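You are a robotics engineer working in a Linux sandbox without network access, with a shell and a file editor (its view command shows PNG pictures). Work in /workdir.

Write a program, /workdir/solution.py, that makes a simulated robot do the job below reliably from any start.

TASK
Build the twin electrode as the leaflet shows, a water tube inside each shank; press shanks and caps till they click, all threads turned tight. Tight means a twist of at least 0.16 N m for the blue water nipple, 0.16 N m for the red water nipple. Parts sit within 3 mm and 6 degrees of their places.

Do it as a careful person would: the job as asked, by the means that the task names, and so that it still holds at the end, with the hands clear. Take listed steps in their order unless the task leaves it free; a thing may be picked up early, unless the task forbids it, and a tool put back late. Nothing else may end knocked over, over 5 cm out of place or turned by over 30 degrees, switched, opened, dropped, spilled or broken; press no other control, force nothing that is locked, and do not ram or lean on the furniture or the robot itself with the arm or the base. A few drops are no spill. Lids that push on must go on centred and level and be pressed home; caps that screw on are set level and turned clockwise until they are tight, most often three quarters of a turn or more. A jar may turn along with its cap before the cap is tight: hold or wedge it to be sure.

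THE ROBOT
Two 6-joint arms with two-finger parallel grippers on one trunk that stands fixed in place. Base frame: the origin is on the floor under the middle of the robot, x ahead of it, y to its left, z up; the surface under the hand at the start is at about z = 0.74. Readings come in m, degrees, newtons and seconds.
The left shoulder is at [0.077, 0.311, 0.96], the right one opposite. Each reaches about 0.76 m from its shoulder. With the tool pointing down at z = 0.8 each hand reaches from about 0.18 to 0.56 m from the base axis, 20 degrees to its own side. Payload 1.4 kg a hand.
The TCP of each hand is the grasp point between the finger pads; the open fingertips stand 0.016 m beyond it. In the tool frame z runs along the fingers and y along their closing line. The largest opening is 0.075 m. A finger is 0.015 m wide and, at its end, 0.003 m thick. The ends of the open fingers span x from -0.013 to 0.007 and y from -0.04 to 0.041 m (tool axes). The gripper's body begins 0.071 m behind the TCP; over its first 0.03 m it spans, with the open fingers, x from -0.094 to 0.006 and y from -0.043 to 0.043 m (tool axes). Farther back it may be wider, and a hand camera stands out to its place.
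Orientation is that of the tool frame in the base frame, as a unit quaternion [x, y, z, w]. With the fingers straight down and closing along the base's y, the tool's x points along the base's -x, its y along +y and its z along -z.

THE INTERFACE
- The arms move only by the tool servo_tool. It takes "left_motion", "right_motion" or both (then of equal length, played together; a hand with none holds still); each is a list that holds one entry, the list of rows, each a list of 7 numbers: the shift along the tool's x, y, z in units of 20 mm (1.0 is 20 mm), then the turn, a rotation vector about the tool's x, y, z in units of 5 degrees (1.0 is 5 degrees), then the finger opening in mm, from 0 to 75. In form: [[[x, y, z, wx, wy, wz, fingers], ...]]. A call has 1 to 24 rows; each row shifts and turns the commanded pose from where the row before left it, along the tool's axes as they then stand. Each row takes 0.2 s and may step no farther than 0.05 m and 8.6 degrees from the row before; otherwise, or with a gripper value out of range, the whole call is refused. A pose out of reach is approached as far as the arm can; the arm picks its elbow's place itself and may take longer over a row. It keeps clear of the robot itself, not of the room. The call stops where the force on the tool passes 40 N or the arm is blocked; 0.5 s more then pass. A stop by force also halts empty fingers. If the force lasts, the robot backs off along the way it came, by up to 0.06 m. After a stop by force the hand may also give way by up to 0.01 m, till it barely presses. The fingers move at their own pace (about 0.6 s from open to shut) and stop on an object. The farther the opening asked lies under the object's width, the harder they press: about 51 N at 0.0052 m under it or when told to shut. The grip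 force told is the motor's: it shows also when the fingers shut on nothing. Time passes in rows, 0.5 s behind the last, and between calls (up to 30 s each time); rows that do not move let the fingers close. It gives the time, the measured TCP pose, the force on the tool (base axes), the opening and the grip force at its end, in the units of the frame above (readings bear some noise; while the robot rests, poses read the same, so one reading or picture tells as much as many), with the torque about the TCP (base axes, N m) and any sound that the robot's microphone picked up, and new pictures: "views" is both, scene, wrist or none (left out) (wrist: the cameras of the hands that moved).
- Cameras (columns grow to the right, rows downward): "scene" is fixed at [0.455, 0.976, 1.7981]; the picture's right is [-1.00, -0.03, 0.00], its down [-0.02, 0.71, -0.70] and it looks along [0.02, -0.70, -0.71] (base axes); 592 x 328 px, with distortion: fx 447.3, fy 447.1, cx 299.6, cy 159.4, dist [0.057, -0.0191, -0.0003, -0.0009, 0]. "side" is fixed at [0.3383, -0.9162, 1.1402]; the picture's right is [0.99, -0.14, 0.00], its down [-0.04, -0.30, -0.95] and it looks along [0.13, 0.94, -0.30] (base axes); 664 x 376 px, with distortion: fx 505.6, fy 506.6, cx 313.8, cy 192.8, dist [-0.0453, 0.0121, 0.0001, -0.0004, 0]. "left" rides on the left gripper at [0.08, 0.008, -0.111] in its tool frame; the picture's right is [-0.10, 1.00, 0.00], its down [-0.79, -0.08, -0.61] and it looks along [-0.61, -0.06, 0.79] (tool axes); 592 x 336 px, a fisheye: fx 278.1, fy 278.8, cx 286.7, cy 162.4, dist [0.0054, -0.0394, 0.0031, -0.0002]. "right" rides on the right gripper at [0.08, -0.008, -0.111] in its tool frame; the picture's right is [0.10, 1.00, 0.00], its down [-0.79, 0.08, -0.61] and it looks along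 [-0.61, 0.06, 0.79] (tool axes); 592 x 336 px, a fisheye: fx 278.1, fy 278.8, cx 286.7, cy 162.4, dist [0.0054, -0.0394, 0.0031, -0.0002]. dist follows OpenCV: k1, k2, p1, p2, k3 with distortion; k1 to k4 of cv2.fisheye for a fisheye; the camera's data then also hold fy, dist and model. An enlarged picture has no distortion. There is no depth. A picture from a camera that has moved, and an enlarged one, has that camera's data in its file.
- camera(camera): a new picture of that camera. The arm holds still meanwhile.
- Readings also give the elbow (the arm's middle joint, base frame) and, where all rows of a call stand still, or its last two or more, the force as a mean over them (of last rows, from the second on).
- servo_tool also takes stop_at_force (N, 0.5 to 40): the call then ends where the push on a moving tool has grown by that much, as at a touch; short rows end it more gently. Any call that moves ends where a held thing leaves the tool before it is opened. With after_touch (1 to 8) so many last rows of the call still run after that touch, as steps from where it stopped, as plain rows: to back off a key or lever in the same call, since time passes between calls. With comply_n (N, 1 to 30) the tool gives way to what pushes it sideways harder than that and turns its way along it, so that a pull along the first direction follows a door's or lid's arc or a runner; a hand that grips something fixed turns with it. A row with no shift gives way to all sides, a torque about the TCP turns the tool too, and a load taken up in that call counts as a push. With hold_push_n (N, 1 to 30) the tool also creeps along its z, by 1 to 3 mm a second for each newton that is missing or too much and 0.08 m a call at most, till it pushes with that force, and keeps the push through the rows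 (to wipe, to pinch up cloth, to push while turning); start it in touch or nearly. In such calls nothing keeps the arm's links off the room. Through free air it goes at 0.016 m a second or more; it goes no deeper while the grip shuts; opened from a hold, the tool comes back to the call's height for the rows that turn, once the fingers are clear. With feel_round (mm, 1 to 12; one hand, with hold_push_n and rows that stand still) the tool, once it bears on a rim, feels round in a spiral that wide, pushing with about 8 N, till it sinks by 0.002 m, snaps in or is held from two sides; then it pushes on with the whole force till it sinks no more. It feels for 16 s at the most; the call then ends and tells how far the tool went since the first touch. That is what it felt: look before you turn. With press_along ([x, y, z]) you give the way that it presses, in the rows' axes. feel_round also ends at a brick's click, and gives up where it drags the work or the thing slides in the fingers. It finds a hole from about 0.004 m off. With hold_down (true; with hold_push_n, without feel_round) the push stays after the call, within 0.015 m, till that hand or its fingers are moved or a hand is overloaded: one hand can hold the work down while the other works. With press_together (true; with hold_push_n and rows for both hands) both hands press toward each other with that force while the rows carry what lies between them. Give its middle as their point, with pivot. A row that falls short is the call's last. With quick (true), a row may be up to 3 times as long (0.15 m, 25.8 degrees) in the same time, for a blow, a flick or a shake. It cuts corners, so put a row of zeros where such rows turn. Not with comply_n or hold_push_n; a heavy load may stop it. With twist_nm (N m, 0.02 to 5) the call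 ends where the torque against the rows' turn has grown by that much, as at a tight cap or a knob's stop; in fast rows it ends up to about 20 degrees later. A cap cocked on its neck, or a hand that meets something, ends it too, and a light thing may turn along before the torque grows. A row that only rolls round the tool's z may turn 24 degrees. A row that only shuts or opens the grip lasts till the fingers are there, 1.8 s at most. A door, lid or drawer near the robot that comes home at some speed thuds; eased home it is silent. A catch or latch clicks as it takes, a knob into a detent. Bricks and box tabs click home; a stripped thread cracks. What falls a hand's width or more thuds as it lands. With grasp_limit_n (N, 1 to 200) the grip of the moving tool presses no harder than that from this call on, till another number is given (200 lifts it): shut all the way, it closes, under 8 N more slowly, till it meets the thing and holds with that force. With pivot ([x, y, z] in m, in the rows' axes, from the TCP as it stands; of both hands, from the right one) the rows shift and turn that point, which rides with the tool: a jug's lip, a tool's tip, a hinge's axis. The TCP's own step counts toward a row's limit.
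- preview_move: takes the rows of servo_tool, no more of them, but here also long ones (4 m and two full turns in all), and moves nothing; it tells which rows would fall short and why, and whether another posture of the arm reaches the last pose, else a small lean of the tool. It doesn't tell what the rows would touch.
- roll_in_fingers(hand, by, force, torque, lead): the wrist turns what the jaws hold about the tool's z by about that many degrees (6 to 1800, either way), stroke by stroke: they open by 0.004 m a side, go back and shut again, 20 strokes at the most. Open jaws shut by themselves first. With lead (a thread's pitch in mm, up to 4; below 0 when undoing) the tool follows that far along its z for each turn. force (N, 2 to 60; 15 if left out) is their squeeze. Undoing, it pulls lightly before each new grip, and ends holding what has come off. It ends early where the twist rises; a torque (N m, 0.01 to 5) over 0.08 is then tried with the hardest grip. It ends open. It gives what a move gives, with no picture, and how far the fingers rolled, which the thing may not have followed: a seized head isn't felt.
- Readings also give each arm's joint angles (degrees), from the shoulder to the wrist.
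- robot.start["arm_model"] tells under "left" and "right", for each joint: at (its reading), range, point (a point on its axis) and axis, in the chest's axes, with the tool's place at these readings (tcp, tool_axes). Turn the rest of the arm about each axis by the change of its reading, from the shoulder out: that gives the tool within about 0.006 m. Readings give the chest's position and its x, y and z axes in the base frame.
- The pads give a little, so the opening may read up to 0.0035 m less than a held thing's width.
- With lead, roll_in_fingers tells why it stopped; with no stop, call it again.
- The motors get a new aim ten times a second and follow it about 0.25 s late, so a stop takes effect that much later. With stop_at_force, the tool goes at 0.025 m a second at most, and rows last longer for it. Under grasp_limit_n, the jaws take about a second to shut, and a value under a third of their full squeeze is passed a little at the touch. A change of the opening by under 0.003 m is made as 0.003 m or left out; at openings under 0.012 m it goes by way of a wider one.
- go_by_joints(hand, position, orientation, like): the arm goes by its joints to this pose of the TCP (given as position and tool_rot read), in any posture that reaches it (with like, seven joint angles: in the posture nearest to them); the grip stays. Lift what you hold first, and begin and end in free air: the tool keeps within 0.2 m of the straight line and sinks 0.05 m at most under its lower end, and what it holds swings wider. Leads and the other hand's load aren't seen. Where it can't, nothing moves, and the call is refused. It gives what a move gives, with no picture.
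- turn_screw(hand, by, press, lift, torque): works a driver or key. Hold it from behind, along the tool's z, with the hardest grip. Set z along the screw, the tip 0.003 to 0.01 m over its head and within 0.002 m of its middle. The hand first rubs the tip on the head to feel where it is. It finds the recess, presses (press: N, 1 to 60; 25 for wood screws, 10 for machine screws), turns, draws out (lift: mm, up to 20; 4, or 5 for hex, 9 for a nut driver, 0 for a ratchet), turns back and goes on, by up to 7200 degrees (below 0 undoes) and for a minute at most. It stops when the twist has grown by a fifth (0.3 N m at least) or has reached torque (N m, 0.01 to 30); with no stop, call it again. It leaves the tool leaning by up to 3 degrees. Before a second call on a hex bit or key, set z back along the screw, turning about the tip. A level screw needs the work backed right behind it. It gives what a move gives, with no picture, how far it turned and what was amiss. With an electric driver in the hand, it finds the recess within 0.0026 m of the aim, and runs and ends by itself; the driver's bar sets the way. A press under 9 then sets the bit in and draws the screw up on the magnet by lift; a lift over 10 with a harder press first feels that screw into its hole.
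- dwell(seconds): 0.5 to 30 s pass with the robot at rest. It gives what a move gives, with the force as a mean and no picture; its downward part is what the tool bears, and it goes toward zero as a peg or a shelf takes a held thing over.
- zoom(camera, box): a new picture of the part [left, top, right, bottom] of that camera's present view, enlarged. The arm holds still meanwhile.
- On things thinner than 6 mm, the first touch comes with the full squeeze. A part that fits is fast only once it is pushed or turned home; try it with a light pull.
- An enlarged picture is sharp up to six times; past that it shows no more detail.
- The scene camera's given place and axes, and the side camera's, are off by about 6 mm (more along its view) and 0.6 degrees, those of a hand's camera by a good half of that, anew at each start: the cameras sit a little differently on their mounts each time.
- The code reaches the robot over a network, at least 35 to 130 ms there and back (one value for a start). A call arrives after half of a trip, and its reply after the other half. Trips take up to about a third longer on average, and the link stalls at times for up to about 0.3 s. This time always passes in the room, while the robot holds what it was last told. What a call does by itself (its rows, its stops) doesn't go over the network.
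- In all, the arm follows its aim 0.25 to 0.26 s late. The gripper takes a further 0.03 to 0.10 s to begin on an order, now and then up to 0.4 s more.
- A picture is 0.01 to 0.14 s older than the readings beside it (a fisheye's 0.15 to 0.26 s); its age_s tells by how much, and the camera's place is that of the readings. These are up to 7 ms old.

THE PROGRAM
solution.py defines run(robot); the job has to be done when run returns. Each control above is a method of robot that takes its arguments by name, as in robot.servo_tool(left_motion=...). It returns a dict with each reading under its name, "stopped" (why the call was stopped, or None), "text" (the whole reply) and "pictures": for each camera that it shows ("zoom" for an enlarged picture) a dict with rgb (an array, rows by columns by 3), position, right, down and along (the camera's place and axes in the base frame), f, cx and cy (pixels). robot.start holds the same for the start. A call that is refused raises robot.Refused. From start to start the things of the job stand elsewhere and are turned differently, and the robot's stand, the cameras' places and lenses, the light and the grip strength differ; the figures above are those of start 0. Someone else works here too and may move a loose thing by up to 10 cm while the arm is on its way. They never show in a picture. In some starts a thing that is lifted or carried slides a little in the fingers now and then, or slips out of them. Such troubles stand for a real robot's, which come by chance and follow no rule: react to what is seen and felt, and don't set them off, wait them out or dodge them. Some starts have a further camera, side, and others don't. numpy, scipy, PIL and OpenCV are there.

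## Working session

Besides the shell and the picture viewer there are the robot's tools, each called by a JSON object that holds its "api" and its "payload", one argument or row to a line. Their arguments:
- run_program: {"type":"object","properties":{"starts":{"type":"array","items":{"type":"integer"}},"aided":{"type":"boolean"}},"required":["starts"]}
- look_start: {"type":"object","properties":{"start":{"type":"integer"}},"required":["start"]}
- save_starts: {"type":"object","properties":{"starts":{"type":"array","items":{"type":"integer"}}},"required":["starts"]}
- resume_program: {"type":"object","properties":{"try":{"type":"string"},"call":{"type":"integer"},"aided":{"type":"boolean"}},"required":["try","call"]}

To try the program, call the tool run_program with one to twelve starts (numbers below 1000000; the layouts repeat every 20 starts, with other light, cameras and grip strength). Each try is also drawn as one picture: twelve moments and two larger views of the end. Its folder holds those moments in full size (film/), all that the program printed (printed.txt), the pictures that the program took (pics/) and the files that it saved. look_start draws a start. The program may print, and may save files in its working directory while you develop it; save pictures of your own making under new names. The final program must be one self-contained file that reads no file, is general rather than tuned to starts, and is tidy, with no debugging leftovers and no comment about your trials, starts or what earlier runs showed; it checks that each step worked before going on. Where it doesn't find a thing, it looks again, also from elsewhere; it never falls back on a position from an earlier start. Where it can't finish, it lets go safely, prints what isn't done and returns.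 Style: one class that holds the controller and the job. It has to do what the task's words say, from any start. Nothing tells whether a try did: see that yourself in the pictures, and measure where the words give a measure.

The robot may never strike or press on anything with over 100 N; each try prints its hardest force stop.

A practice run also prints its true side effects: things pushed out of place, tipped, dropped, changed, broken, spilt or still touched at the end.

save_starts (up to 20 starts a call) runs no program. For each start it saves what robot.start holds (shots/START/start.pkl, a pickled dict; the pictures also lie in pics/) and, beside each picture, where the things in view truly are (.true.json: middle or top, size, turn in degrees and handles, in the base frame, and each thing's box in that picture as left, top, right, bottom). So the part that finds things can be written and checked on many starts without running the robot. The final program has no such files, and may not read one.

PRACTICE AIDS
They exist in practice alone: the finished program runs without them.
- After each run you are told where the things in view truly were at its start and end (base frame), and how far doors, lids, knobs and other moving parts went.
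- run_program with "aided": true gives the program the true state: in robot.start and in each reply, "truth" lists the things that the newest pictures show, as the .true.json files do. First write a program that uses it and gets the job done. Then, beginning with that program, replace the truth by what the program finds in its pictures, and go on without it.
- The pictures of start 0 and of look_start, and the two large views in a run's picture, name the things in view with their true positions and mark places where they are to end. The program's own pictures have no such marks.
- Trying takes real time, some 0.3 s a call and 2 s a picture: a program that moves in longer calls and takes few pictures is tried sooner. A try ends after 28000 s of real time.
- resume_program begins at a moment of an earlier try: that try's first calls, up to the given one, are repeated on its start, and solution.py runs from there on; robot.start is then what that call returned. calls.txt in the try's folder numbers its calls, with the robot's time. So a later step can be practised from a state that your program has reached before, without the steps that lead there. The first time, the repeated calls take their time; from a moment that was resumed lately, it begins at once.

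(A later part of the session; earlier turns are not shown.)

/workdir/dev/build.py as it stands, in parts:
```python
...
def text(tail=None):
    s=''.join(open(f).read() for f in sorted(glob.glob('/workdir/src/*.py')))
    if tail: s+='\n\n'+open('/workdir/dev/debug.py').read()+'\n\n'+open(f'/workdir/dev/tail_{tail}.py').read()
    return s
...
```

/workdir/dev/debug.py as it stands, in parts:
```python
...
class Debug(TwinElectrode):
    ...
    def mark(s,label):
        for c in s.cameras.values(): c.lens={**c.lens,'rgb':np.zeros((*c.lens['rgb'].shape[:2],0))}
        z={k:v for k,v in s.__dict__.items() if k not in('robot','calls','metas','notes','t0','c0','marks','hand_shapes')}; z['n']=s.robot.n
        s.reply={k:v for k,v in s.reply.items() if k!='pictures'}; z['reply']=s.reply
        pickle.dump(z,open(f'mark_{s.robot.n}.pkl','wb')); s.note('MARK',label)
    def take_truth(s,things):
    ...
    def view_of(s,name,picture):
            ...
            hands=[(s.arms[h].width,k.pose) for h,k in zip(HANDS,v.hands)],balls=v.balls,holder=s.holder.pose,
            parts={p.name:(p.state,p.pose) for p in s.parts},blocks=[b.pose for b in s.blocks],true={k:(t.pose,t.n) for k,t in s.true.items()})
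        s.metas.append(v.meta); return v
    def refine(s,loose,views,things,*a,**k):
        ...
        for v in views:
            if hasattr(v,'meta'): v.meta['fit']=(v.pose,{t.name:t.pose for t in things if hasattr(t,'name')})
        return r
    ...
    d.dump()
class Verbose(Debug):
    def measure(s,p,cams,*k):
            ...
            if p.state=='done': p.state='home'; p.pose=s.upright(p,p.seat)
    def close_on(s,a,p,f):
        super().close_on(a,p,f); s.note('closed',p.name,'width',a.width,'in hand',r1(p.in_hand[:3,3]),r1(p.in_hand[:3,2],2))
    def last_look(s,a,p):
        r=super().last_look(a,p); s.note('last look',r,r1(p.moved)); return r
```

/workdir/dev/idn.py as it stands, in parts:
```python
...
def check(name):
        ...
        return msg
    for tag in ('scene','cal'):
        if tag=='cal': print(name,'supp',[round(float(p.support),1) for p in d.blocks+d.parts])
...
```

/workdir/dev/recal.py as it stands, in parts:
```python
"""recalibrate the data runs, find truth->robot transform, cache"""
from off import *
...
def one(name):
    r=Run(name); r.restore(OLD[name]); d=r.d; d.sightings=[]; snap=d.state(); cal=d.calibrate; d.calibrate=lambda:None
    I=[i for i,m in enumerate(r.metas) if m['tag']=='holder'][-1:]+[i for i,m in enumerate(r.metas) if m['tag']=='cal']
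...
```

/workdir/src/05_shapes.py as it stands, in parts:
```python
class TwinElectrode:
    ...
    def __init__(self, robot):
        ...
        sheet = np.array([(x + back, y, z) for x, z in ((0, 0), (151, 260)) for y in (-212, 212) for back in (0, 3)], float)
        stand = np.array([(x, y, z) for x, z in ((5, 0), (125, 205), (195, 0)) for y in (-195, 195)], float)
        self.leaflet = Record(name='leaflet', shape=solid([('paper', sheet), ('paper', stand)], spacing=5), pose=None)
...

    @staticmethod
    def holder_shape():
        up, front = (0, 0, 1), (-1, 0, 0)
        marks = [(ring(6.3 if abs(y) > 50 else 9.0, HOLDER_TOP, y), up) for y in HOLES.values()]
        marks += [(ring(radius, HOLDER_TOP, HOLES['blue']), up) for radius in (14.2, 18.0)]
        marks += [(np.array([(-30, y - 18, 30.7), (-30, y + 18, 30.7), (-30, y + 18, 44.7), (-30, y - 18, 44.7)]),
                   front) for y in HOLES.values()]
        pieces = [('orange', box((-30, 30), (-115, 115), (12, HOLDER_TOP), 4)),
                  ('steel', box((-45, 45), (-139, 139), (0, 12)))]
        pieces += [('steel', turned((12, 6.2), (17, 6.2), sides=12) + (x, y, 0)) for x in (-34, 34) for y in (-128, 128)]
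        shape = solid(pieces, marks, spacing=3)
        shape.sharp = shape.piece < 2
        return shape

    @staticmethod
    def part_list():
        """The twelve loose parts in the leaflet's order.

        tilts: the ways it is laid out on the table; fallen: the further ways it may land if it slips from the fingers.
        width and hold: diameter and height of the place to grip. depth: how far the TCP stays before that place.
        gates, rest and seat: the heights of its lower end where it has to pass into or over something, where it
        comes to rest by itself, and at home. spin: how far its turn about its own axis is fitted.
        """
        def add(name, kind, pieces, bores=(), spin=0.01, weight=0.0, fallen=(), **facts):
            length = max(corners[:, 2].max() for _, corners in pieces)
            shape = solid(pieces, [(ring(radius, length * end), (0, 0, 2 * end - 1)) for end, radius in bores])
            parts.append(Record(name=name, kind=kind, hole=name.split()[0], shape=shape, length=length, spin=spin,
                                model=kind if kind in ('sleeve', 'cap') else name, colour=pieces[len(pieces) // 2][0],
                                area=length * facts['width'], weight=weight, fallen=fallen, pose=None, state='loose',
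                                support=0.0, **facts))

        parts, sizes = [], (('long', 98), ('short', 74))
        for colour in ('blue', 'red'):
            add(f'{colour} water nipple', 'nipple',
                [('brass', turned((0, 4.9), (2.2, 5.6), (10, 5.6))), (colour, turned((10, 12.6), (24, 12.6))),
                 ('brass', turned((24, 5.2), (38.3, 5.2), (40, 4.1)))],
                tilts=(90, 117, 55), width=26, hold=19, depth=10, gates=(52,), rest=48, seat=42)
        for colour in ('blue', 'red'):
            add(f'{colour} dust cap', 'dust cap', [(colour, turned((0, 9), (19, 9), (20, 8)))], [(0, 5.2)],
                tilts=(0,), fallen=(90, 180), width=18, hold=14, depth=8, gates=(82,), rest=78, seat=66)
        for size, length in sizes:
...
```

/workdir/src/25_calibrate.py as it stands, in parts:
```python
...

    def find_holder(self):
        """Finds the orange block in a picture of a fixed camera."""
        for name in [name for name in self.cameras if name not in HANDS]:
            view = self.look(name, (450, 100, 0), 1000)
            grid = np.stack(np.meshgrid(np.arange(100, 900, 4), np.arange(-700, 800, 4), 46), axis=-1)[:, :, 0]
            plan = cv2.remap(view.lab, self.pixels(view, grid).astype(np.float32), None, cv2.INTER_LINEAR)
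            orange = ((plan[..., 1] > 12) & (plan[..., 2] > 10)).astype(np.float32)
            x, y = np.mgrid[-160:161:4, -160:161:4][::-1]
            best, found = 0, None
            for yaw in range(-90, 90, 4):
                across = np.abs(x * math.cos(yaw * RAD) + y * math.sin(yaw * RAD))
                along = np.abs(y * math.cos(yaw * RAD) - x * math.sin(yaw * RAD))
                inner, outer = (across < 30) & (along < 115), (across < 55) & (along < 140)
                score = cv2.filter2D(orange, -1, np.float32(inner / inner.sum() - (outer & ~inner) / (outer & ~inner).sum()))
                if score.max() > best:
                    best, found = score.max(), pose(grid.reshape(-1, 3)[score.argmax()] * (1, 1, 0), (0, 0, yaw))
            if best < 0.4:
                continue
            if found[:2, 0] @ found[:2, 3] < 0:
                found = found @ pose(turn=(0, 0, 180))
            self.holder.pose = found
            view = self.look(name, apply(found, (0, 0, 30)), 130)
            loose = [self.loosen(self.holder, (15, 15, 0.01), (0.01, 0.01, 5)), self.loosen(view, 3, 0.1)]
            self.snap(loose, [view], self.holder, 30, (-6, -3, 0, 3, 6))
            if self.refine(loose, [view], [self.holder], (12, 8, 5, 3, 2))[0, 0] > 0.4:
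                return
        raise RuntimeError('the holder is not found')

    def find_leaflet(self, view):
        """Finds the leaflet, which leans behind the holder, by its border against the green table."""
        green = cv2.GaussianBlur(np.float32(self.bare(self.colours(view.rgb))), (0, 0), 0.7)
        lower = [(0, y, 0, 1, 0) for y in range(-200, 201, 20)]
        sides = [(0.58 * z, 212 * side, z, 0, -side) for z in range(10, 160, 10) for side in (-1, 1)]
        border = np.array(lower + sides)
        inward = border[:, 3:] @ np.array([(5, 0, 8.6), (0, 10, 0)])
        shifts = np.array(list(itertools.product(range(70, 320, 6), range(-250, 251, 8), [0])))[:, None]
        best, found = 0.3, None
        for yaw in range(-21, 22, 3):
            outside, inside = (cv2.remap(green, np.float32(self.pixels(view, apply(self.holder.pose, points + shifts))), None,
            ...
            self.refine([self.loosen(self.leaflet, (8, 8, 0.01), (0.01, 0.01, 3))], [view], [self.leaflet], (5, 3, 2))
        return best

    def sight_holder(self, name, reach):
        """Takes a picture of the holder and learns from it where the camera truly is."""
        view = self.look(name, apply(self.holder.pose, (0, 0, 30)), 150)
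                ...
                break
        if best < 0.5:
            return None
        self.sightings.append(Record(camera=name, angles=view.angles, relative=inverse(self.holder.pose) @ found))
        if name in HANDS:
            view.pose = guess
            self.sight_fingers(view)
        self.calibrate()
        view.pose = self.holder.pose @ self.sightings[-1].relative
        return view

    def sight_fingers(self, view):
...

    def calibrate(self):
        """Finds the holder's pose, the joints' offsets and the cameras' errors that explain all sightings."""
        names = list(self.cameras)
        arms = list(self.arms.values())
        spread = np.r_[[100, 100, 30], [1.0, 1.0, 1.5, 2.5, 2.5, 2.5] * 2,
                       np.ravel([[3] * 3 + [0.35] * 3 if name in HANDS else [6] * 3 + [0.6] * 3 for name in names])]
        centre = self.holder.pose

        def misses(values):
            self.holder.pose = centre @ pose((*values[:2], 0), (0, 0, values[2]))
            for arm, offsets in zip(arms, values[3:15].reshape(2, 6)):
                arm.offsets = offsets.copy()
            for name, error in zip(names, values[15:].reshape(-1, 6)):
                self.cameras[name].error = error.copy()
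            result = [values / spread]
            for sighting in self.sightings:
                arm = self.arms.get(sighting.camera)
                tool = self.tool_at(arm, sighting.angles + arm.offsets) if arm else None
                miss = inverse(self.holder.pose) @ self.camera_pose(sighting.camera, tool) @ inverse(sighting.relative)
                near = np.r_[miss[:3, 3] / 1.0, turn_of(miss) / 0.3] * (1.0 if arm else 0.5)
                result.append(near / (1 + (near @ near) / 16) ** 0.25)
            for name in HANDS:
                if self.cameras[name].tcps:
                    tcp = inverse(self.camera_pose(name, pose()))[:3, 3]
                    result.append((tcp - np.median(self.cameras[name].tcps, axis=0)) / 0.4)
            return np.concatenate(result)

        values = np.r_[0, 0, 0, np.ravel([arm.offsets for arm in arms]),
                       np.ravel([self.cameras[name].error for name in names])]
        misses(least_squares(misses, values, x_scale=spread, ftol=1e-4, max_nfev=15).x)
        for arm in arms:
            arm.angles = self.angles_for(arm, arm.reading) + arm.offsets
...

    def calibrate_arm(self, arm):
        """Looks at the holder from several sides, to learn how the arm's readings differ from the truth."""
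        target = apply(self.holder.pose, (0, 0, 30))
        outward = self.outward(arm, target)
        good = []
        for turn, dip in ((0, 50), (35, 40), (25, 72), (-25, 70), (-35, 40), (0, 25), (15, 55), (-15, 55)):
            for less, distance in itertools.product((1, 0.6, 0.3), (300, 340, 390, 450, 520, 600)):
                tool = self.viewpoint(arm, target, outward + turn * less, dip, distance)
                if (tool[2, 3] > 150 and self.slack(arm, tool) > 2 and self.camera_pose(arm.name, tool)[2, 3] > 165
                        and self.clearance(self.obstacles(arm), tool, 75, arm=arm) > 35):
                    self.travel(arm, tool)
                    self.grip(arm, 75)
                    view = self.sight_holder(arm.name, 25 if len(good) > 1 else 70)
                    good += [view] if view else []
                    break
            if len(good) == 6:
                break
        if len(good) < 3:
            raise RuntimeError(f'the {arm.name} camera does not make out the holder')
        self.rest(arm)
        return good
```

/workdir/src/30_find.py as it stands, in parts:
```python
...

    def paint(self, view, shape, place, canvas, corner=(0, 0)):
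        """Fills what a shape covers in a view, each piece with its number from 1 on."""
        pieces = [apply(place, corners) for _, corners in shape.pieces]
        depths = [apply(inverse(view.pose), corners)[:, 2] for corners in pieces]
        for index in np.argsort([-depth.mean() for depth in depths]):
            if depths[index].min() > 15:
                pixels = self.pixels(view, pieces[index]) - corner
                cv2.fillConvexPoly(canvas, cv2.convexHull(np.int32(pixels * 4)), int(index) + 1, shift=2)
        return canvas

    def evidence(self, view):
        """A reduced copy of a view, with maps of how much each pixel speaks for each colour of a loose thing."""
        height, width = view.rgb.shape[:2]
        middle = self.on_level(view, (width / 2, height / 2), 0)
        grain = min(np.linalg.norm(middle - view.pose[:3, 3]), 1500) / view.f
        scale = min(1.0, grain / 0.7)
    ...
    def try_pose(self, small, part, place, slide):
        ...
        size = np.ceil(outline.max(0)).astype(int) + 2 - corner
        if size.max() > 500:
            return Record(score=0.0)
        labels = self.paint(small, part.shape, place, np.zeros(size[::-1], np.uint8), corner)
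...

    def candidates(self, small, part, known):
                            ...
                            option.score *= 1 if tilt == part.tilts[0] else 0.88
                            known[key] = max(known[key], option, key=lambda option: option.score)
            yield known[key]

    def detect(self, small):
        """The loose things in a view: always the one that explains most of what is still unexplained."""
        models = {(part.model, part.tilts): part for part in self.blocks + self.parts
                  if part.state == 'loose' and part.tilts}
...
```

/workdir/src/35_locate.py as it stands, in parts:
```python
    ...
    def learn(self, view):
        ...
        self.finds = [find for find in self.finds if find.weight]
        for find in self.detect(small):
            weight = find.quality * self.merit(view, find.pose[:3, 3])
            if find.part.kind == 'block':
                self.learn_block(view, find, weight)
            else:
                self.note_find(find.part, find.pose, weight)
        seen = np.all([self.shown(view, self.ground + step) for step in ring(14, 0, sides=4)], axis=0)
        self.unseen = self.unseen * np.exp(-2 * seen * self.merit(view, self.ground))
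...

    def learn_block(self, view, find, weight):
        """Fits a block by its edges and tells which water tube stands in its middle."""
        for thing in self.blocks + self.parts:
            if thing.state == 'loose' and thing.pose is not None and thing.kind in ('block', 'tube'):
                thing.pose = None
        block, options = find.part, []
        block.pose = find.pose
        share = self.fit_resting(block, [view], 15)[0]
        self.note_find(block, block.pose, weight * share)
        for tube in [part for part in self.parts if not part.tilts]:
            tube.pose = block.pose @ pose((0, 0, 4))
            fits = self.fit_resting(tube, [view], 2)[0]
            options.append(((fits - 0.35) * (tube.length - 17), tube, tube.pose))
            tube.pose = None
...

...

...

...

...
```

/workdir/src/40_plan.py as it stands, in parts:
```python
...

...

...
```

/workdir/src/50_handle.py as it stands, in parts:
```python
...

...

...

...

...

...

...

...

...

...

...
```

View /workdir/dev/t.png

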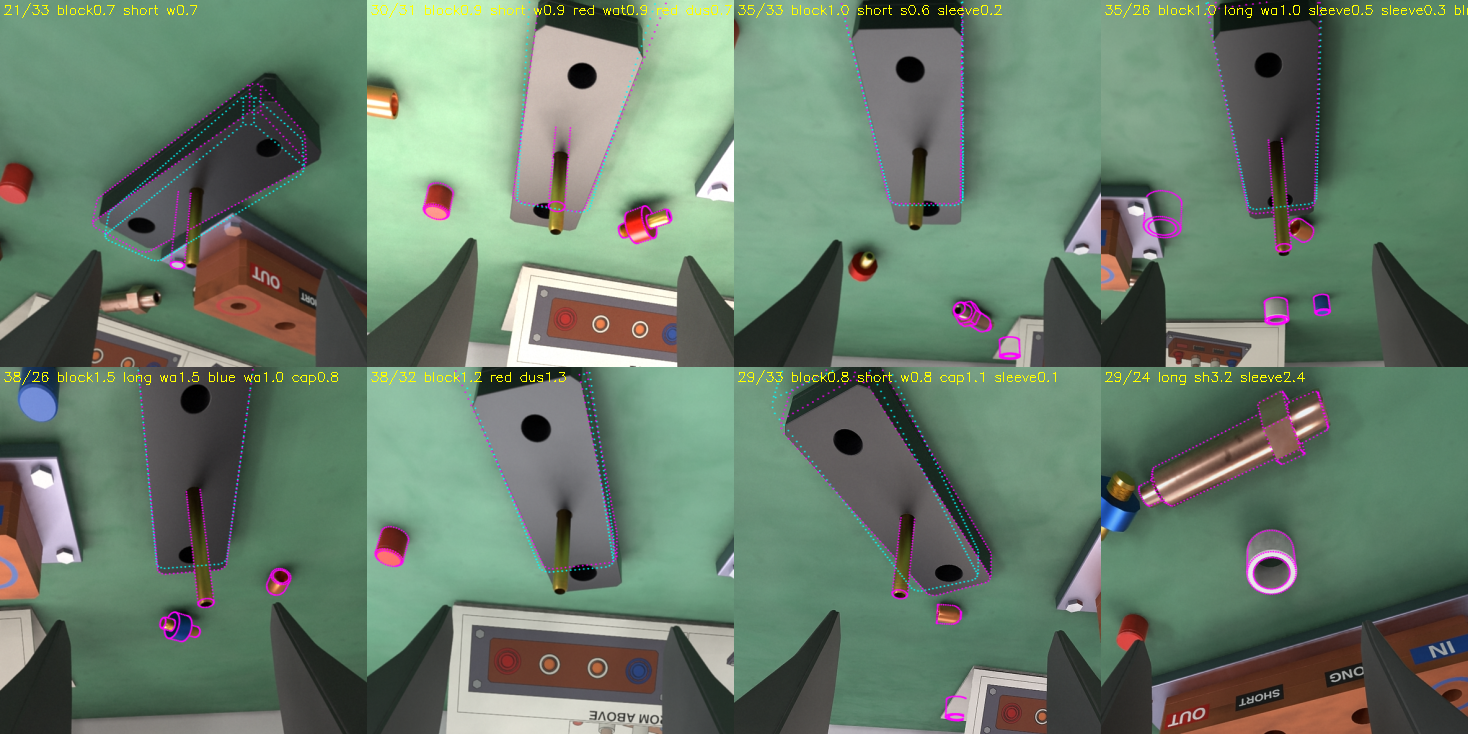

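```bash
cd /workdir/dev; cat > e.py <<'E'
from ed import *
f='src/30_find.py'
method(f,'paint','''
    def paint(self, view, shape, place, canvas, corner=(0, 0)):
        """Fills what a shape covers in a view, each piece with its number from 1 on."""
        pieces = [apply(place, corners) for _, corners in shape.pieces]
        depths = [apply(inverse(view.pose), corners)[:, 2] for corners in pieces]
        for index in np.argsort([-depth.mean() for depth in depths]):
            points = pieces[index]
            if depths[index].min() < 15:
                points = apply(place, shape.points[shape.piece == index])
                points = points[apply(inverse(view.pose), points)[:, 2] > 15]
            if len(points):
                outline = cv2.convexHull(np.int32((self.pixels(view, points) - corner) * 4))
                cv2.fillConvexPoly(canvas, outline, int(index) + 1, shift=2)
        return canvas
''')
sub(f,"""                            known[key] = max(known[key], option, key=lambda option: option.score)
""","""                            known[key] = max(known[key], option, key=lambda option: option.score)
                    for _ in range(3 * (part.shape.radius > 30 and known[key].score > 0)):
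                        centre = apply(known[key].pose, part.shape.centre)
                        known[key] = max((self.try_pose(small, part, about(centre, turn=(0, 0, turn)) @ known[key].pose,
                                                        slide // 3) for turn in (-4, 0, 4)), key=lambda option: option.score)
""")
sub('src/05_shapes.py',"((5, 0), (125, 205), (195, 0)) for y in (-195, 195)]","((5, 0), (125, 205), (198, 0)) for y in (-203, 203)]")
f='src/35_locate.py'
sub(f,"""        for find in self.detect(small):
            weight = find.quality * self.merit(view, find.pose[:3, 3])
            if find.part.kind == 'block':
                self.learn_block(view, find, weight)
            else:
                self.note_find(find.part, find.pose, weight)
""","""        for thing in self.blocks + self.parts:
            thing.pose = None if thing.state == 'loose' else thing.pose
        for find in self.detect(small):
            part, options = find.part, []
            for shift in (0, -15, 15, -30, 30) if part.kind == 'block' else (0,):
                part.pose = find.pose @ pose((0, shift, 0))
                options.append((self.fit_resting(part, [view], 5)[0], part.pose))
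            share, part.pose = max(options, key=lambda option: option[0])
            weight = find.quality * share * self.merit(view, part.pose[:3, 3])
            self.note_find(part, part.pose, weight)
            if part.kind == 'block':
                self.learn_tube(view, part, weight)
            part.pose = None
""")
method(f,'learn_block','''
    def learn_tube(self, view, block, weight):
        """Tells by its height which water tube stands in the middle of a block."""
        foot, options = block.pose @ pose((0, 0, 4)), []
        if not self.shown(view, apply(foot, [(0, 0, 25), (0, 0, 65), (0, 0, 92)])).all():
            return
        for tube in [part for part in self.parts if not part.tilts]:
            tube.pose = foot
            options.append(((self.fit_resting(tube, [view], 2)[0] - 0.55) * (tube.length - 17), tube, tube.pose))
            tube.pose = None
        score, tube, place = max(options, key=lambda option: option[0], default=(0, None, None))
        if score > -8 and tube:
            self.note_find(tube, place, weight * (1 if score > 0 else 0.3))
''')
f='src/25_calibrate.py'
sub(f,"""        self.sightings.append(Record(camera=name, angles=view.angles, relative=inverse(self.holder.pose) @ found))
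        if name in HANDS:
            view.pose = guess
            self.sight_fingers(view)
        self.calibrate()
        view.pose = self.holder.pose @ self.sightings[-1].relative
        return view
""","""        self.sightings.append(Record(camera=name, angles=view.angles, relative=inverse(self.holder.pose) @ found))
        if name in HANDS:
            view.pose = guess
            self.sight_fingers(view)
        self.calibrate()
        return True
""")
sub(f,"""        if best < 0.5:
            return None""","""        if best < 0.5:
            return False""")
sub(f,'''learns from it where the camera truly is."""''','''learns from it where the camera truly is. Returns whether that worked."""''')
method(f,'calibrate','''
    def calibrate(self):
        """Finds the holder's pose, the joints' offsets and the cameras' errors that explain all sightings."""
        arms, cameras = list(self.arms.values()), [self.cameras[name] for name in HANDS]
        spread = np.r_[[100, 100, 30], [1.0, 1.0, 1.5, 2.5, 2.5, 2.5] * 2, [3, 3, 3, 0.35, 0.35, 0.35] * 2]
        centre = self.holder.pose

        def misses(values):
            self.holder.pose = centre @ pose((*values[:2], 0), (0, 0, values[2]))
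            result = [values / spread]
            for arm, camera, offsets, error in zip(arms, cameras, *values[3:].reshape(2, 2, 6)):
                arm.offsets, camera.error = offsets.copy(), error.copy()
                if camera.tcps:
                    tcp = inverse(self.camera_pose(arm.name, pose()))[:3, 3]
                    result.append((tcp - np.median(camera.tcps, axis=0)) / 0.4)
                for sighting in [sighting for sighting in self.sightings if sighting.camera == arm.name]:
                    eye = self.camera_pose(arm.name, self.tool_at(arm, sighting.angles + arm.offsets))
                    miss = inverse(self.holder.pose) @ eye @ inverse(sighting.relative)
                    near = np.r_[miss[:3, 3] / 1.0, turn_of(miss) / 0.3]
                    result.append(near / (1 + (near @ near) / 16) ** 0.25)
            return np.concatenate(result)

        values = np.r_[0, 0, 0, np.ravel([arm.offsets for arm in arms]), np.ravel([camera.error for camera in cameras])]
        misses(least_squares(misses, values, x_scale=spread, ftol=1e-4, max_nfev=15).x)
        for sighting in self.sightings:
            if sighting.camera not in HANDS:
                self.cameras[sighting.camera].mount = self.holder.pose @ sighting.relative
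        for arm in arms:
            arm.angles = self.angles_for(arm, arm.reading) + arm.offsets
            arm.pose = self.tool_at(arm, arm.angles)
''')
method(f,'calibrate_arm','''
    def calibrate_arm(self, arm):
        """Looks at the holder from several sides, to learn how the arm's readings differ from the truth."""
        good = 0
        for turn, dip in ((0, 50), (35, 40), (25, 72), (-25, 70), (-35, 40), (0, 25), (15, 55), (-15, 55), (0, 62)):
            target = apply(self.holder.pose, (0, 0, 30))
            for less, distance in itertools.product((1, 0.6, 0.3), (300, 340, 390, 450, 520, 600)):
                tool = self.viewpoint(arm, target, self.outward(arm, target) + turn * less, dip, distance)
                if (tool[2, 3] > 150 and self.slack(arm, tool) > 2 and self.camera_pose(arm.name, tool)[2, 3] > 165
                        and self.clearance(self.obstacles(arm), tool, 75, arm=arm) > 35):
                    self.travel(arm, tool)
                    self.grip(arm, 75)
                    good += self.sight_holder(arm.name, 25 if good > 1 else 70)
                    break
            if good >= 6 and self.cameras[arm.name].tcps:
                break
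        if good < 3:
            raise RuntimeError(f'the {arm.name} camera does not make out the holder')
        self.rest(arm)
''')
method(f,'find_holder','''
    def find_holder(self):
        """Finds the holder with a fixed camera or else, looking round, with a hand's camera."""
        if any(self.spot_holder(name) for name in self.cameras if name not in HANDS):
            return
        for heading, arm in itertools.product((-25, 15, -55, 45), self.arms.values()):
            side = 1 if arm.name == 'left' else -1
            self.travel(arm, pose(SHOULDERS[arm.name], (0, 0, side * heading)) @ leaning((290, 0, 70), 0, 25))
            self.grip(arm, 75)
            if self.spot_holder(arm.name):
                return
        raise RuntimeError('the holder is not found')

    def spot_holder(self, name):
        """Looks for the orange block in the whole view of a camera. Returns whether it is there."""
        view = self.look(name, apply(self.camera_pose(name), (0, 0, 100)), 1000)
        grid = np.stack(np.meshgrid(np.arange(100, 900, 4), np.arange(-700, 800, 4), 46), axis=-1)[:, :, 0]
        plan = cv2.remap(view.lab, self.pixels(view, grid).astype(np.float32), None, cv2.INTER_LINEAR)
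        orange = ((plan[..., 1] > 12) & (plan[..., 2] > 10)).astype(np.float32)
        x, y = np.mgrid[-160:161:4, -160:161:4][::-1]
        best, found = 0, None
        for yaw in range(-90, 90, 4):
            across = np.abs(x * math.cos(yaw * RAD) + y * math.sin(yaw * RAD))
            along = np.abs(y * math.cos(yaw * RAD) - x * math.sin(yaw * RAD))
            inner, outer = (across < 30) & (along < 115), (across < 55) & (along < 140)
            score = cv2.filter2D(orange, -1, np.float32(inner / inner.sum() - (outer & ~inner) / (outer & ~inner).sum()))
            if score.max() > best:
                best, found = score.max(), pose(grid.reshape(-1, 3)[score.argmax()] * (1, 1, 0), (0, 0, yaw))
        if best < 0.4:
            return False
        self.holder.pose = found @ pose(turn=(0, 0, 180 * (found[:2, 0] @ found[:2, 3] < 0)))
        view = self.look(name, apply(found, (0, 0, 30)), 150)
        loose = [self.loosen(self.holder, (15, 15, 0.01), (0.01, 0.01, 5)), self.loosen(view, 3, 0.1 + 2 * (name in HANDS))]
        self.snap(loose, [view], self.holder, 30, (-6, -3, 0, 3, 6))
        if self.refine(loose, [view], [self.holder], (12, 8, 5, 3, 2))[0, 0] < 0.4:
            self.holder.pose = None
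        return self.holder.pose is not None
''')
sub(f,"""        return best

    def sight_holder""","""
    def sight_holder""")
f='src/50_handle.py'
sub(f,"        self.note('pressed', r1(arm.force), r1(arm.pose[:3, 3] - tool[:3, 3]), r1(turn_of(inverse(tool) @ arm.pose)))\n","")
sub(f,"        self.note('stroke', arm.width, r1(arm.moment, 2), r1(arm.force))\n","")
E
python3 e.py; sed -i 's/; cal=d.calibrate; d.calibrate=lambda:None/; cal=d.calibrate; d.calibrate=lambda:None; d.cameras["scene"].mount=d.camera_pose("scene"); d.cameras["scene"].error=np.zeros(6)/' recal.py
export OMP_NUM_THREADS=1 OPENBLAS_NUM_THREADS=1; python3 recal.py | cut -c5-95; sed -i "s/        if tag=='cal': print(name,'supp'.*/        pass/; s/for tag in ('scene','cal'):/for tag in ('scene',):/" idn.py;  time python3 idn.py 0 12 | sort -s -k1,1 | cut -c10- | grep -v '\[\]$'
```

```text
start21 12 4 frame [5.6 1.9 1.1] res 3.5 holder true [526.9 100.7  -0. ] 0.1 scene [0. 0. 0
start0 13 4 frame [-7.3  1.2 -0.3] res 1.7 holder true [527.1  -0.6  -0. ] -0.1 scene [0. 0
start2 10 3 frame [ 6.4  3.5 -1.8] res 5.1 holder true [369.7 443.4   0. ] 46.1 scene [0. 0
start24 13 4 frame [-2.3  3.1 -1.4] res 3.0 holder true [526.4  99.5  -0. ] -0.0 scene [0. 
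start25 13 4 frame [-7.3 -2.9  0.3] res 1.5 holder true [ 527.3 -100.8    0. ] -0.2 scene [
start29 13 4 frame [ 3.3 -0.8 -1.3] res 2.2 holder true [527.2  47.9   0. ] -0.3 scene [0. 
start26 13 4 frame [-8.4  6.2 -2.7] res 2.5 holder true [526.7  -0.4  -0. ] 0.1 scene [0. 0
start30 13 4 frame [ 0.6  1.7 -0.3] res 2.4 holder true [526.1  49.4   0. ] -0.1 scene [0. 
start33 13 3 frame [-8.7 -2.7  0.4] res 1.6 holder true [ 527.7 -101.4   -0. ] -0.2 scene [
start35 13 4 frame [ 6.2  5.7 -0.6] res 5.4 holder true [528.7  47.7   0. ] -0.0 scene [0. 
start38 13 4 frame [-7.9  2.3  0.7] res 5.1 holder true [527.1  -0.3  -0. ] 0.2 scene [0. 0
start34 12 4 frame [-0.1 -5.   3.5] res 1.6 holder true [528.5  -0.8   0. ] -0.3 scene [0. 
0 scene True ['no long water tube']
2 scene True ['no blue dust cap', 'no sleeve']
2 31 long shank's sleeve share 0.46 lead 0.46 angle 0 e 8.2
21 end ['short water tube e11']
24 27 long shank share 0.71 lead 0.39 angle 58 e 2.4
26 scene True ['no block', 'no red dust cap', 'no short water tube', 'no cap']
29 scene True ['no blue water nipple', 'no long shank', 'no sleeve']
33 scene True ['no block', 'no blue water nipple', 'no long water tube', 'no long shank']
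33 24 long shank's welding cap share 0.83 lead 0.14 angle 14 e 4.1
33 end ['no long shank']
35 scene True ['no red dust cap', 'long water tube e503', 'no short water tube']
35 end ['block e18', 'long water tube e17']multiprocessing.pool.RemoteTraceback: 
"""
Traceback (most recent call last):
  File "/workdir/dev/idn.py", line 22, in check
    v=r.view(i,True); d.learn(v); ps=[p for p in d.parts if p.model==model(k) and p.pose is not None and np.linalg.norm(apply(p.pose,p.shape.centre)-apply(T[k],p.shape.centre))<20]
                      ~~~~~~~^^^
  File "S", line 1047, in learn
  File "S", line 989, in detect
  File "S", line 978, in candidates
AttributeError: 'types.SimpleNamespace' object has no attribute 'pose'
"""

The above exception was the direct cause of the following exception:

Traceback (most recent call last):
  File "/workdir/dev/idn.py", line 30, in <module>
    out=sum(mp.Pool(2).map(check,RUNS[int(sys.argv[1]):int(sys.argv[2])]),[])
            ~~~~~~~~~~~~~~^^^^^^^^^^^^^^^^^^^^^^^^^^^^^^^^^^^^^^^^^^^^^^^
AttributeError: 'types.SimpleNamespace' object has no attribute 'pose'

real	1m45.089s
user	3m24.725s
sys	0m1.432s
```

```bash
cd /workdir/dev; cat > e.py <<'E'
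from ed import *
sub('src/30_find.py',"""        if size.max() > 500:
            return Record(score=0.0)""","""        if size.max() > 600:
            return Record(part=part, pose=place, score=0.0)""")
f='src/40_plan.py'
method(f,'better_place','''
    @staticmethod
    def squared(tool, part):
        """How a part lies in the hand once the fingers have shut on it at a pose, centred it and turned it square."""
        held = inverse(tool) @ part.pose
        axis = held[:3, 2]
        point = apply(held, (0, 0, np.clip(-held[:3, 3] @ axis, 0, part.length)))
        if abs(axis[1]) > 0.8 and part.length < 60:
            point, goal = apply(held, part.shape.centre), np.array([0, np.sign(axis[1]), 0])
        else:
            goal = unit(axis * (1, 0, 1))
        return about(point, (0, -point[1], 0), unit(np.cross(axis, goal)) * math.acos(min(axis @ goal, 1)) / RAD) @ held

    def ways_to_lay(self, part, in_hand):
        """Tool poses that bring a held part down over the origin, each with a cost and the tilt that the part takes."""
        tools = [leaning((0, 0, 0), 0, tilt) for tilt in range(-30, 51, 2)]
        for rest in {tilt for tilt in part.tilts + part.fallen if tilt in (0, 90, 93)}:
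            options = []
            for tool in tools:
                place = tool @ in_hand
                miss = abs(math.acos(np.clip(place[2, 2], -1, 1)) / RAD - rest)
                lowest = apply(place, part.shape.skin)[:, 2].min()
                drop = max(0, lowest + 1 - apply(tool, self.hand_shape(part.width + 14).skin)[:, 2].min())
                cost = miss / 8 + drop / 2 + (tool[0, 2] - 0.2) ** 2 + 3 * (rest not in part.tilts[:1])
                if miss < (45 if rest else 15):
                    options.append((cost, pose((*-apply(place, part.shape.centre)[:2], drop - lowest)) @ tool, rest))
            yield from sorted(options, key=lambda option: option[0])[:1]

    def better_place(self, arm, part, in_hand, known):
        """The tool pose at which to lay down a held part so that it can then be taken and set in, or None."""
        options, spots = [], self.free_spots(part)
        for (cost, laid, tilt), (spot, crowded), turn in itertools.product(self.ways_to_lay(part, in_hand), spots,
                                                                           range(-180, 180, 30)):
            tool = pose(spot, (0, 0, turn)) @ laid
            cost += crowded + np.linalg.norm(spot - part.pose[:3, 3]) / 250
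            cost += self.strain(arm, tool, tool @ pose((0, 0, -APPROACH)))
            if cost < math.inf:
                place = self.resting_pose(part, spot, bearing((tool @ in_hand)[:3, 2]), tilt)
                onward = min((option.cost for option in self.useful_holds(part, place, known)), default=20)
                options.append((cost + onward, tool, place))
        room, best, found = self.obstacles(arm, [part]), math.inf, None
        for cost, tool, place in sorted(options, key=lambda option: option[0])[:150]:
            cost += self.crowding(room, tool, part.width + 16) if cost + 3 < best else math.inf
            if cost + 2 < best:
                onward = self.best_hold(part, place, self.useful_holds(part, place, known))
                cost += min(onward.total - onward.cost, 10) if onward.total < math.inf else 10
                best, found = (cost, tool) if cost < best else (best, found)
        return found
''')
method(f,'plan','''
    def plan(self, part):
        """How to take a part: a hold, which is direct if the part can go straight in with it."""
        hold = self.best_hold(part, part.pose, self.useful_holds(part, part.pose, {}))
        hold.direct = True
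        if hold.total > 14 and (part.tilts or hold.total == math.inf):
            holds = [hold for arm in self.arms.values() for hold in self.rough_holds(arm, part)]
            rough = self.best_hold(part, part.pose, holds)
            if rough.total < hold.total - 4 - 6 * part.moves:
                hold, rough.direct = rough, False
        return hold
''')
sub('src/05_shapes.py',"support=0.0, **facts))","support=0.0, moves=0, **facts))")
f='src/50_handle.py'
method(f,'last_look','')
method(f,'take','''
    def take(self, part, hold):
        """Grips a part after a last look at it and lifts it clear."""
        arm, before = hold.arm, part.pose
        arm.opening = hold.opening
        self.travel(arm, hold.tool @ pose((0, 0, -APPROACH)))
        self.grip(arm, hold.opening)
        view = self.look(arm.name, apply(part.pose, part.shape.centre), part.shape.radius + 22)
        if self.fit_resting(part, [view], 8)[0] < 0.5:
            raise RuntimeError(f'the {part.name} is not where it was seen')
        grip_point = (0, 0, apply(inverse(before), hold.tool[:3, 3])[2])
        self.close_in(arm, pose(apply(part.pose, grip_point) - apply(before, grip_point)) @ hold.tool)
        self.close_on(arm, part, 30)
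        self.forget(part)
        lift = 15 if part.tilts else 26
        part.state, part.tilts, part.fallen = 'held', part.tilts + part.fallen, ()
        self.glide(arm, pose((0, 0, lift)) @ arm.pose, 5)
''')
method(f,'close_on','''
    def close_on(self, arm, part, force):
        """Shuts the fingers on a part and reckons how it then lies in the hand."""
        self.grip(arm, 0, grasp_limit_n=force)
        if not self.gripping(arm, part):
            raise RuntimeError(f'the fingers missed the {part.name}')
        part.in_hand, arm.load = self.squared(arm.pose, part), part

    @staticmethod
    def gripping(arm, part):
        return arm.opening == 0 and arm.width > part.width * 0.45
''')
method(f,'lay_down','''
    def lay_down(self, arm, part):
        """Puts the held part on the table, at a place from which it can well be taken again."""
        tool = self.better_place(arm, part, part.in_hand, {})
        if tool is None:
            raise RuntimeError(f'there is no place to lay down the {part.name}')
        self.travel(arm, pose((0, 0, 20)) @ tool)
        self.settle(arm, pose((0, 0, 6)) @ tool, 1.5, 2)
        self.glide(arm, pose((0, 0, -2)) @ tool, 2)
        part.state, part.moves = 'loose', part.moves + 1
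        self.note_find(part, part.pose, 0.3)
        self.let_go(arm, 14)
''')
sub(f,'''"""Lowers the held part into its place, watched by both hands' cameras."""''','''"""Lowers the held part into its place, watched by both hands' cameras. Returns the cameras that watch."""''')
sub(f,"""            if self.measure(part, cameras, reach).max() < 0.45:
                raise RuntimeError(f'the {part.name} is not made out in the hand')
""","""            if not self.gripping(arm, part):
                raise RuntimeError(f'the {part.name} slipped out')
            if self.measure(part, cameras, reach).max() < 0.45:
                raise RuntimeError(f'the {part.name} is not made out in the hand')
""")
sub(f,'''    def stroke_for(''','''    def press_home(self, arm, part):
        """Presses the held part, harder each time, till it has clicked and sits on its seat."""
        for force in (15, 21, 28):
            clicked = self.press(arm, part, force)
            if (clicked or force == 28) and self.standing_height(part, arm.name) < 1.2:
                return
        raise RuntimeError(f'the {part.name} does not go home')

    def stroke_for(''')
sub(f,"""        if arm.width < part.width - 4:
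            raise""","""        if not self.gripping(arm, part):
            raise""")
sub(f,"twists.append(self.stroke(arm, part, tools[:7], 200))","twists.append(self.stroke(arm, part, tools[:7], 26 + 4 * len(twists)))")
open('/workdir/src/60_job.py','w').write('''
    # ------------------------------------------------------------------ the job

    def survey(self):
        """Learns where the arms, the cameras and all things truly are."""
        for arm in self.arms.values():
            self.rest(arm)
        self.find_holder()
        sighted = {name: self.sight_holder(name, 10) for name in self.cameras if name not in HANDS}
        for arm in self.arms.values():
            self.calibrate_arm(arm)
        if not sighted['scene']:
            self.sight_holder('scene', 40)
        self.find_leaflet(self.look('scene', self.holder.pose[:3, 3], 1000))
        if self.leaflet.pose is None:
            view = self.hand_view(apply(self.holder.pose, [(120, 0, 0)]), 260)
            view and self.find_leaflet(view)
        self.mark_unseen()
        for x, y in itertools.product((-160, 110), (-390, -130, 130, 390)):
            self.learn(self.look('scene', apply(self.holder.pose, (x, y, 0)), 150))
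        self.seek(self.blocks + self.parts, 12)

    def stands(self, part):
        """Looks whether a part stands in its place. Returns how far it is above its seat, or infinity."""
        part.pose = pose(self.upright(part, np.clip(part.pose[2, 3], part.seat, part.rest))[:3, 3],
                         (0, 0, bearing(part.pose[:3, 0])))
        points = apply(part.pose, ring(part.width / 2 + 5, part.hold, sides=8))
        tool = self.watch_by_hand(points, 60, dips=(50, 62, 74), hidden=part)
        return self.standing_height(part, tool.name if tool else 'scene')

    def advance(self, part):
        """Takes the next step with a part: loose, held, set, home."""
        arm = next((arm for arm in self.arms.values() if arm.load is part), None)
        if part.state == 'loose':
            self.locate(part)
            hold = self.plan(part)
            if hold.total == math.inf:
                raise RuntimeError(f'the {part.name} can not be gripped where it lies')
            self.take(part, hold)
            if not hold.direct:
                self.lay_down(hold.arm, part)
        elif part.state == 'held':
            cameras = self.set_in(arm, part)
            part.state = 'set'
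            if part.kind in ('dust cap', 'cap') and arm.pose[2, 2] < -0.8:
                self.grip(arm, 0, grasp_limit_n=200)
                return
            self.let_go(arm)
            if self.measure(part, cameras, 3).max() < 0.45 or part.pose[2, 3] > part.rest + 3:
                raise RuntimeError(f'the {part.name} does not stand in its place')
        else:
            if part.kind == 'nipple':
                self.screw(part)
            elif part.rest > part.seat or part.pose[2, 3] > part.seat + 2:
                arm = arm or self.regrip(part)
                self.press_home(arm, part)
                self.let_go(arm)
            part.state, part.pose = 'home', self.plumb(part)

    def recover(self, part, again):
        """Frees the hands after a mishap and finds out what became of a part; again tells that it is not the first."""
        for arm in self.arms.values():
            self.relax(arm)
            if part.state == 'held' and arm.load and self.gripping(arm, part):
                if np.linalg.norm(self.off_centre(part, part.gates[0])) < 15:
                    self.glide(arm, pose((0, 0, max(0, self.hover(part) - part.pose[2, 3]))) @ arm.pose, 5)
                return self.lay_down(arm, part) if again else None
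            if arm.opening == 0:
                self.let_go(arm)
        if part.state != 'loose':
            lost_at, part.state = part.pose[:3, 3], 'set'
            if self.stands(part) > part.rest - part.seat + 3:
                part.state, part.pose = 'loose', None
                self.mark_unseen(lost_at * (1, 1, 0))
                self.seek([part], 20)

    def mount(self, part):
        """Brings a part home, and starts over from where things stand if something goes wrong."""
        mishaps, clear = [], True
        for _ in range(24):
            try:
                if not clear:
                    self.recover(part, mishaps[-2:] == ['held', 'held'])
                clear = True
                self.advance(part)
            except (RuntimeError, self.robot.Refused) as mishap:
                print(f'Trying again: {mishap}')
                mishaps.append(part.state)
                clear = False
            if part.state == 'home':
                return
            if len(mishaps) > 7:
                break
        raise RuntimeError(f'the {part.name} could not be mounted')

    def withdraw(self):
        """Lays down what a hand still holds and takes both hands clear."""
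        for arm in self.arms.values():
            for step in ('lay down', 'open', 'rest'):
                try:
                    if step == 'lay down' and arm.load and arm.load.state == 'held' and self.gripping(arm, arm.load):
                        self.recover(arm.load, True)
                    elif step == 'open' and arm.opening == 0:
                        self.let_go(arm)
                    elif step == 'rest':
                        self.rest(arm)
                except (RuntimeError, self.robot.Refused) as mishap:
                    print(f'While withdrawing: {mishap}')

    def build(self):
        try:
            self.survey()
            for part in self.parts:
                self.mount(part)
        except (RuntimeError, self.robot.Refused) as mishap:
            print(f'Stopped: {mishap}')
        self.withdraw()
        missing = [part.name for part in self.parts if part.state != 'home']
        print('Not done: ' + ', '.join(missing) if missing else 'The twin electrode is built.')
''')
f='src/35_locate.py'
sub(f,'''    def hand_view(self, points, radius, earlier=(), hidden=None):
        """Looks at some points with the hand's camera that sees them best, from elsewhere than in earlier views."""
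        target, options = points.mean(axis=0), []
        for arm, turn, dip, distance in itertools.product(self.arms.values(), range(-80, 81, 20), (12, 25, 38, 50, 62),
''','''    def watch_by_hand(self, points, radius, earlier=(), hidden=None, dips=(12, 25, 38, 50, 62)):
        """Posts the hand whose camera sees some points best, from elsewhere than in earlier views. Returns its arm."""
        target, options = points.mean(axis=0), []
        for arm, turn, dip, distance in itertools.product(self.arms.values(), range(-80, 81, 20), dips,
''')
sub(f,"""        self.travel(best.arm, best.tool)
        self.grip(best.arm, 75)
        return self.look(best.arm.name, target, radius)
""",'''        self.travel(best.arm, best.tool)
        self.grip(best.arm, 75)
        return best.arm

    def near_view(self, points, radius, earlier=(), hidden=None):
        """A picture of some points from a hand's camera or, if none gets near them, from the scene camera."""
        arm = self.watch_by_hand(points, radius, earlier, hidden)
        return self.look(arm.name if arm else 'scene', points.mean(axis=0), radius)
''')
sub(f,"""            view = self.hand_view(self.ground[patch & (self.unseen > self.unseen[patch].max() / 3)], 140, views)
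            self.unseen[patch] *= 0.5
            views.append(view or self.look('scene', self.ground[patch].mean(axis=0), 150))
            self.learn(views[-1])
            if view and len(views) % 2 == 0:
""","""            views.append(self.near_view(self.ground[patch & (self.unseen > self.unseen[patch].max() / 3)], 140, views))
            self.unseen[patch] *= 0.5
            self.learn(views[-1])
            if len(views) % 3 == 0:
""")
sub(f,"""            view = self.hand_view(skin[skin[:, 2] > (22 if not part.tilts else 3)][::4], 105, views, part)
            views = [view, *views] if view else []
            if view:
                self.learn(view)
""","""            views = [self.near_view(skin[skin[:, 2] > (3 if part.tilts else 22)][::4], 105, views, part), *views]
            self.learn(views[0])
""")
sub(f,"self.identify(part, views) if views else (0, 0)","self.identify(part, views)")
sub(f,"if len(views) % 3 == 0:\n                self.forget","if len(views) == 3:\n                self.forget")
sub('src/60_job.py',"""            view = self.hand_view(apply(self.holder.pose, [(120, 0, 0)]), 260)
            view and self.find_leaflet(view)
""","""            self.find_leaflet(self.near_view(apply(self.holder.pose, [(120, 0, 0)]), 260))
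""")
sub('src/60_job.py',"""        tool = self.watch_by_hand(points, 60, dips=(50, 62, 74), hidden=part)
        return self.standing_height(part, tool.name if tool else 'scene')""","""        arm = self.watch_by_hand(points, 60, hidden=part, dips=(50, 62, 74))
        return self.standing_height(part, arm.name if arm else 'scene')""")
E
python3 e.py; cat > tail_run.py <<'E'
class Test(Verbose):
    def main(s):
        if SAVED: s.resume()
        else: s.build()
    def resume(s):
        s.refresh(); s.survey=lambda:None; s.build()
E
python3 - <<'E'
s=open('/workdir/dev/debug.py').read()
s=s[:s.index('class Verbose')]+'''_print=print
class Verbose(Debug):
    def measure(s,p,cams,*k):
        w=s.where(p); sh=super().measure(p,cams,*k); b=s.base_of(p); a=s.arms.get(cams[0])
        s.note('  m',w[:w.index('lean')],'->',s.where(p),'base '+s.where(b) if b and b.kind=='tube' else '',r1(sh*100,0),s.truly(p) if p.name in s.true and s.true[p.name].n>=s.robot.n-1 else '','F',r1(a.force,0) if a else ''); return sh
    def travel(s,a,T):
        super().travel(a,T); e=inverse(a.aim)@a.reading
        if np.linalg.norm(e[:3,3])>12 or np.linalg.norm(turn_of(e))>2.5: s.note('  AIM OFF',a.name,r1(e[:3,3]),r1(turn_of(e)))
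    def refresh(s):
        for p,q in zip(s.parts,s.part_list()):
            for k,v in q.__dict__.items():
                if k not in ('pose','state','support','name','hole','tilts','fallen','moves') or not hasattr(p,k): setattr(p,k,v)
    def close_on(s,a,p,f):
        super().close_on(a,p,f); s.note('  closed',a.name,'width',r1(a.width),'in hand',r1(p.in_hand[:3,3]),r1(p.in_hand[:3,2],2))
    def take(s,p,h):
        s.taking=True
        try: super().take(p,h)
        finally: s.taking=False
    def fit_resting(s,p,v,r):
        sh=super().fit_resting(p,v,r)
        if getattr(s,'taking',0): s.note('  last look',r1(sh,2),r1(p.moved))
        return sh
    def identify(s,p,v):
        r=super().identify(p,v); s.note('  identify',v[0].camera,r1(r,2),r1(apply(p.pose,p.shape.centre),0),r1(p.pose[:3,2],2)); return r
    def plan(s,p):
        h=super().plan(p); s.note('  plan',*((h.arm.name,'tilt',r1(h.tilt,0),'open',h.opening,'total',r1(h.total),'direct' if h.direct else 'ROUGH') if h.total<math.inf else ('NONE',))); return h
    def setting(s,a,p,ih,watched=False):
        r=super().setting(a,p,ih,watched)
        if watched and r.cost<math.inf: s.note('  setting',r1(r.cost),'watcher',r1(r.watcher.cost))
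        return r
    def press(s,a,p,f):
        r=super().press(a,p,f); s.note('  press',f,r,'tilt',r1(math.acos(-a.pose[2,2])/RAD,0)); return r
    def stroke(s,a,p,t,f):
        r=super().stroke(a,p,t,f); s.note('  stroke',len(t),f,r1(r,2)); return r
    def survey(s):
        super().survey(); s.note('SURVEY',len(s.sightings),[len(s.cameras[h].tcps) for h in HANDS],'leaflet',s.leaflet.pose is not None,r1([t.support for t in s.blocks+s.parts]))
        G=[(s.true[p.name].c,apply(p.pose,p.shape.centre)) for p in s.parts if p.name in s.true and p.pose is not None and p.kind not in('sleeve','cap')]
        if len(G)>2:
            G=np.array(G); x=least_squares(lambda x:(apply(pose((x[0],x[1],0),(0,0,x[2])),G[:,0])-G[:,1])[:,:2].ravel(),np.zeros(3),loss='cauchy').x; s.truth_frame=pose((x[0],x[1],0),(0,0,x[2]))
    def advance(s,p):
        s.note('STEP',p.name,p.state); s.mark(p.name+' '+p.state); super().advance(p)
    def recover(s,p,again):
        s.note('RECOVER',p.name,p.state,again); super().recover(p,again); s.note('  recovered',p.state)
    def mount(s,p):
        if p.state!='home': super().mount(p)
    def build(s):
        global print
        print=lambda *a,**k:(_print('[%d]'%s.robot.n,*a,**k),s.note('PRINT',*a))
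        try: super().build()
        finally: print=_print
'''
s=s.replace("pickle.dump(z,open(f'mark_{s.robot.n}.pkl','wb')); s.note('MARK',label)","pickle.dump(z,open(f'mark_{s.robot.n}.pkl','wb'))").replace("'marks','hand_shapes')}","'marks','hand_shapes','survey')}")
s=s.replace("blocks=[b.pose for b in s.blocks],true={k:(t.pose,t.n)","blocks=[b.pose for b in s.blocks],leaflet=s.leaflet.pose,true={k:(t.pose,t.n)")
s=s.replace("if hasattr(v,'meta'): v.meta['fit']=","if hasattr(v,'meta') and things[0].pose is not None: v.meta['fit']=")
open('/workdir/dev/debug.py','w').write(s)
E
cd /workdir; python3 dev/build.py run; python3 -m pyflakes solution.py 2>&1 | head
```

```text
1884 lines
python3.13: No module named pyflakes
```

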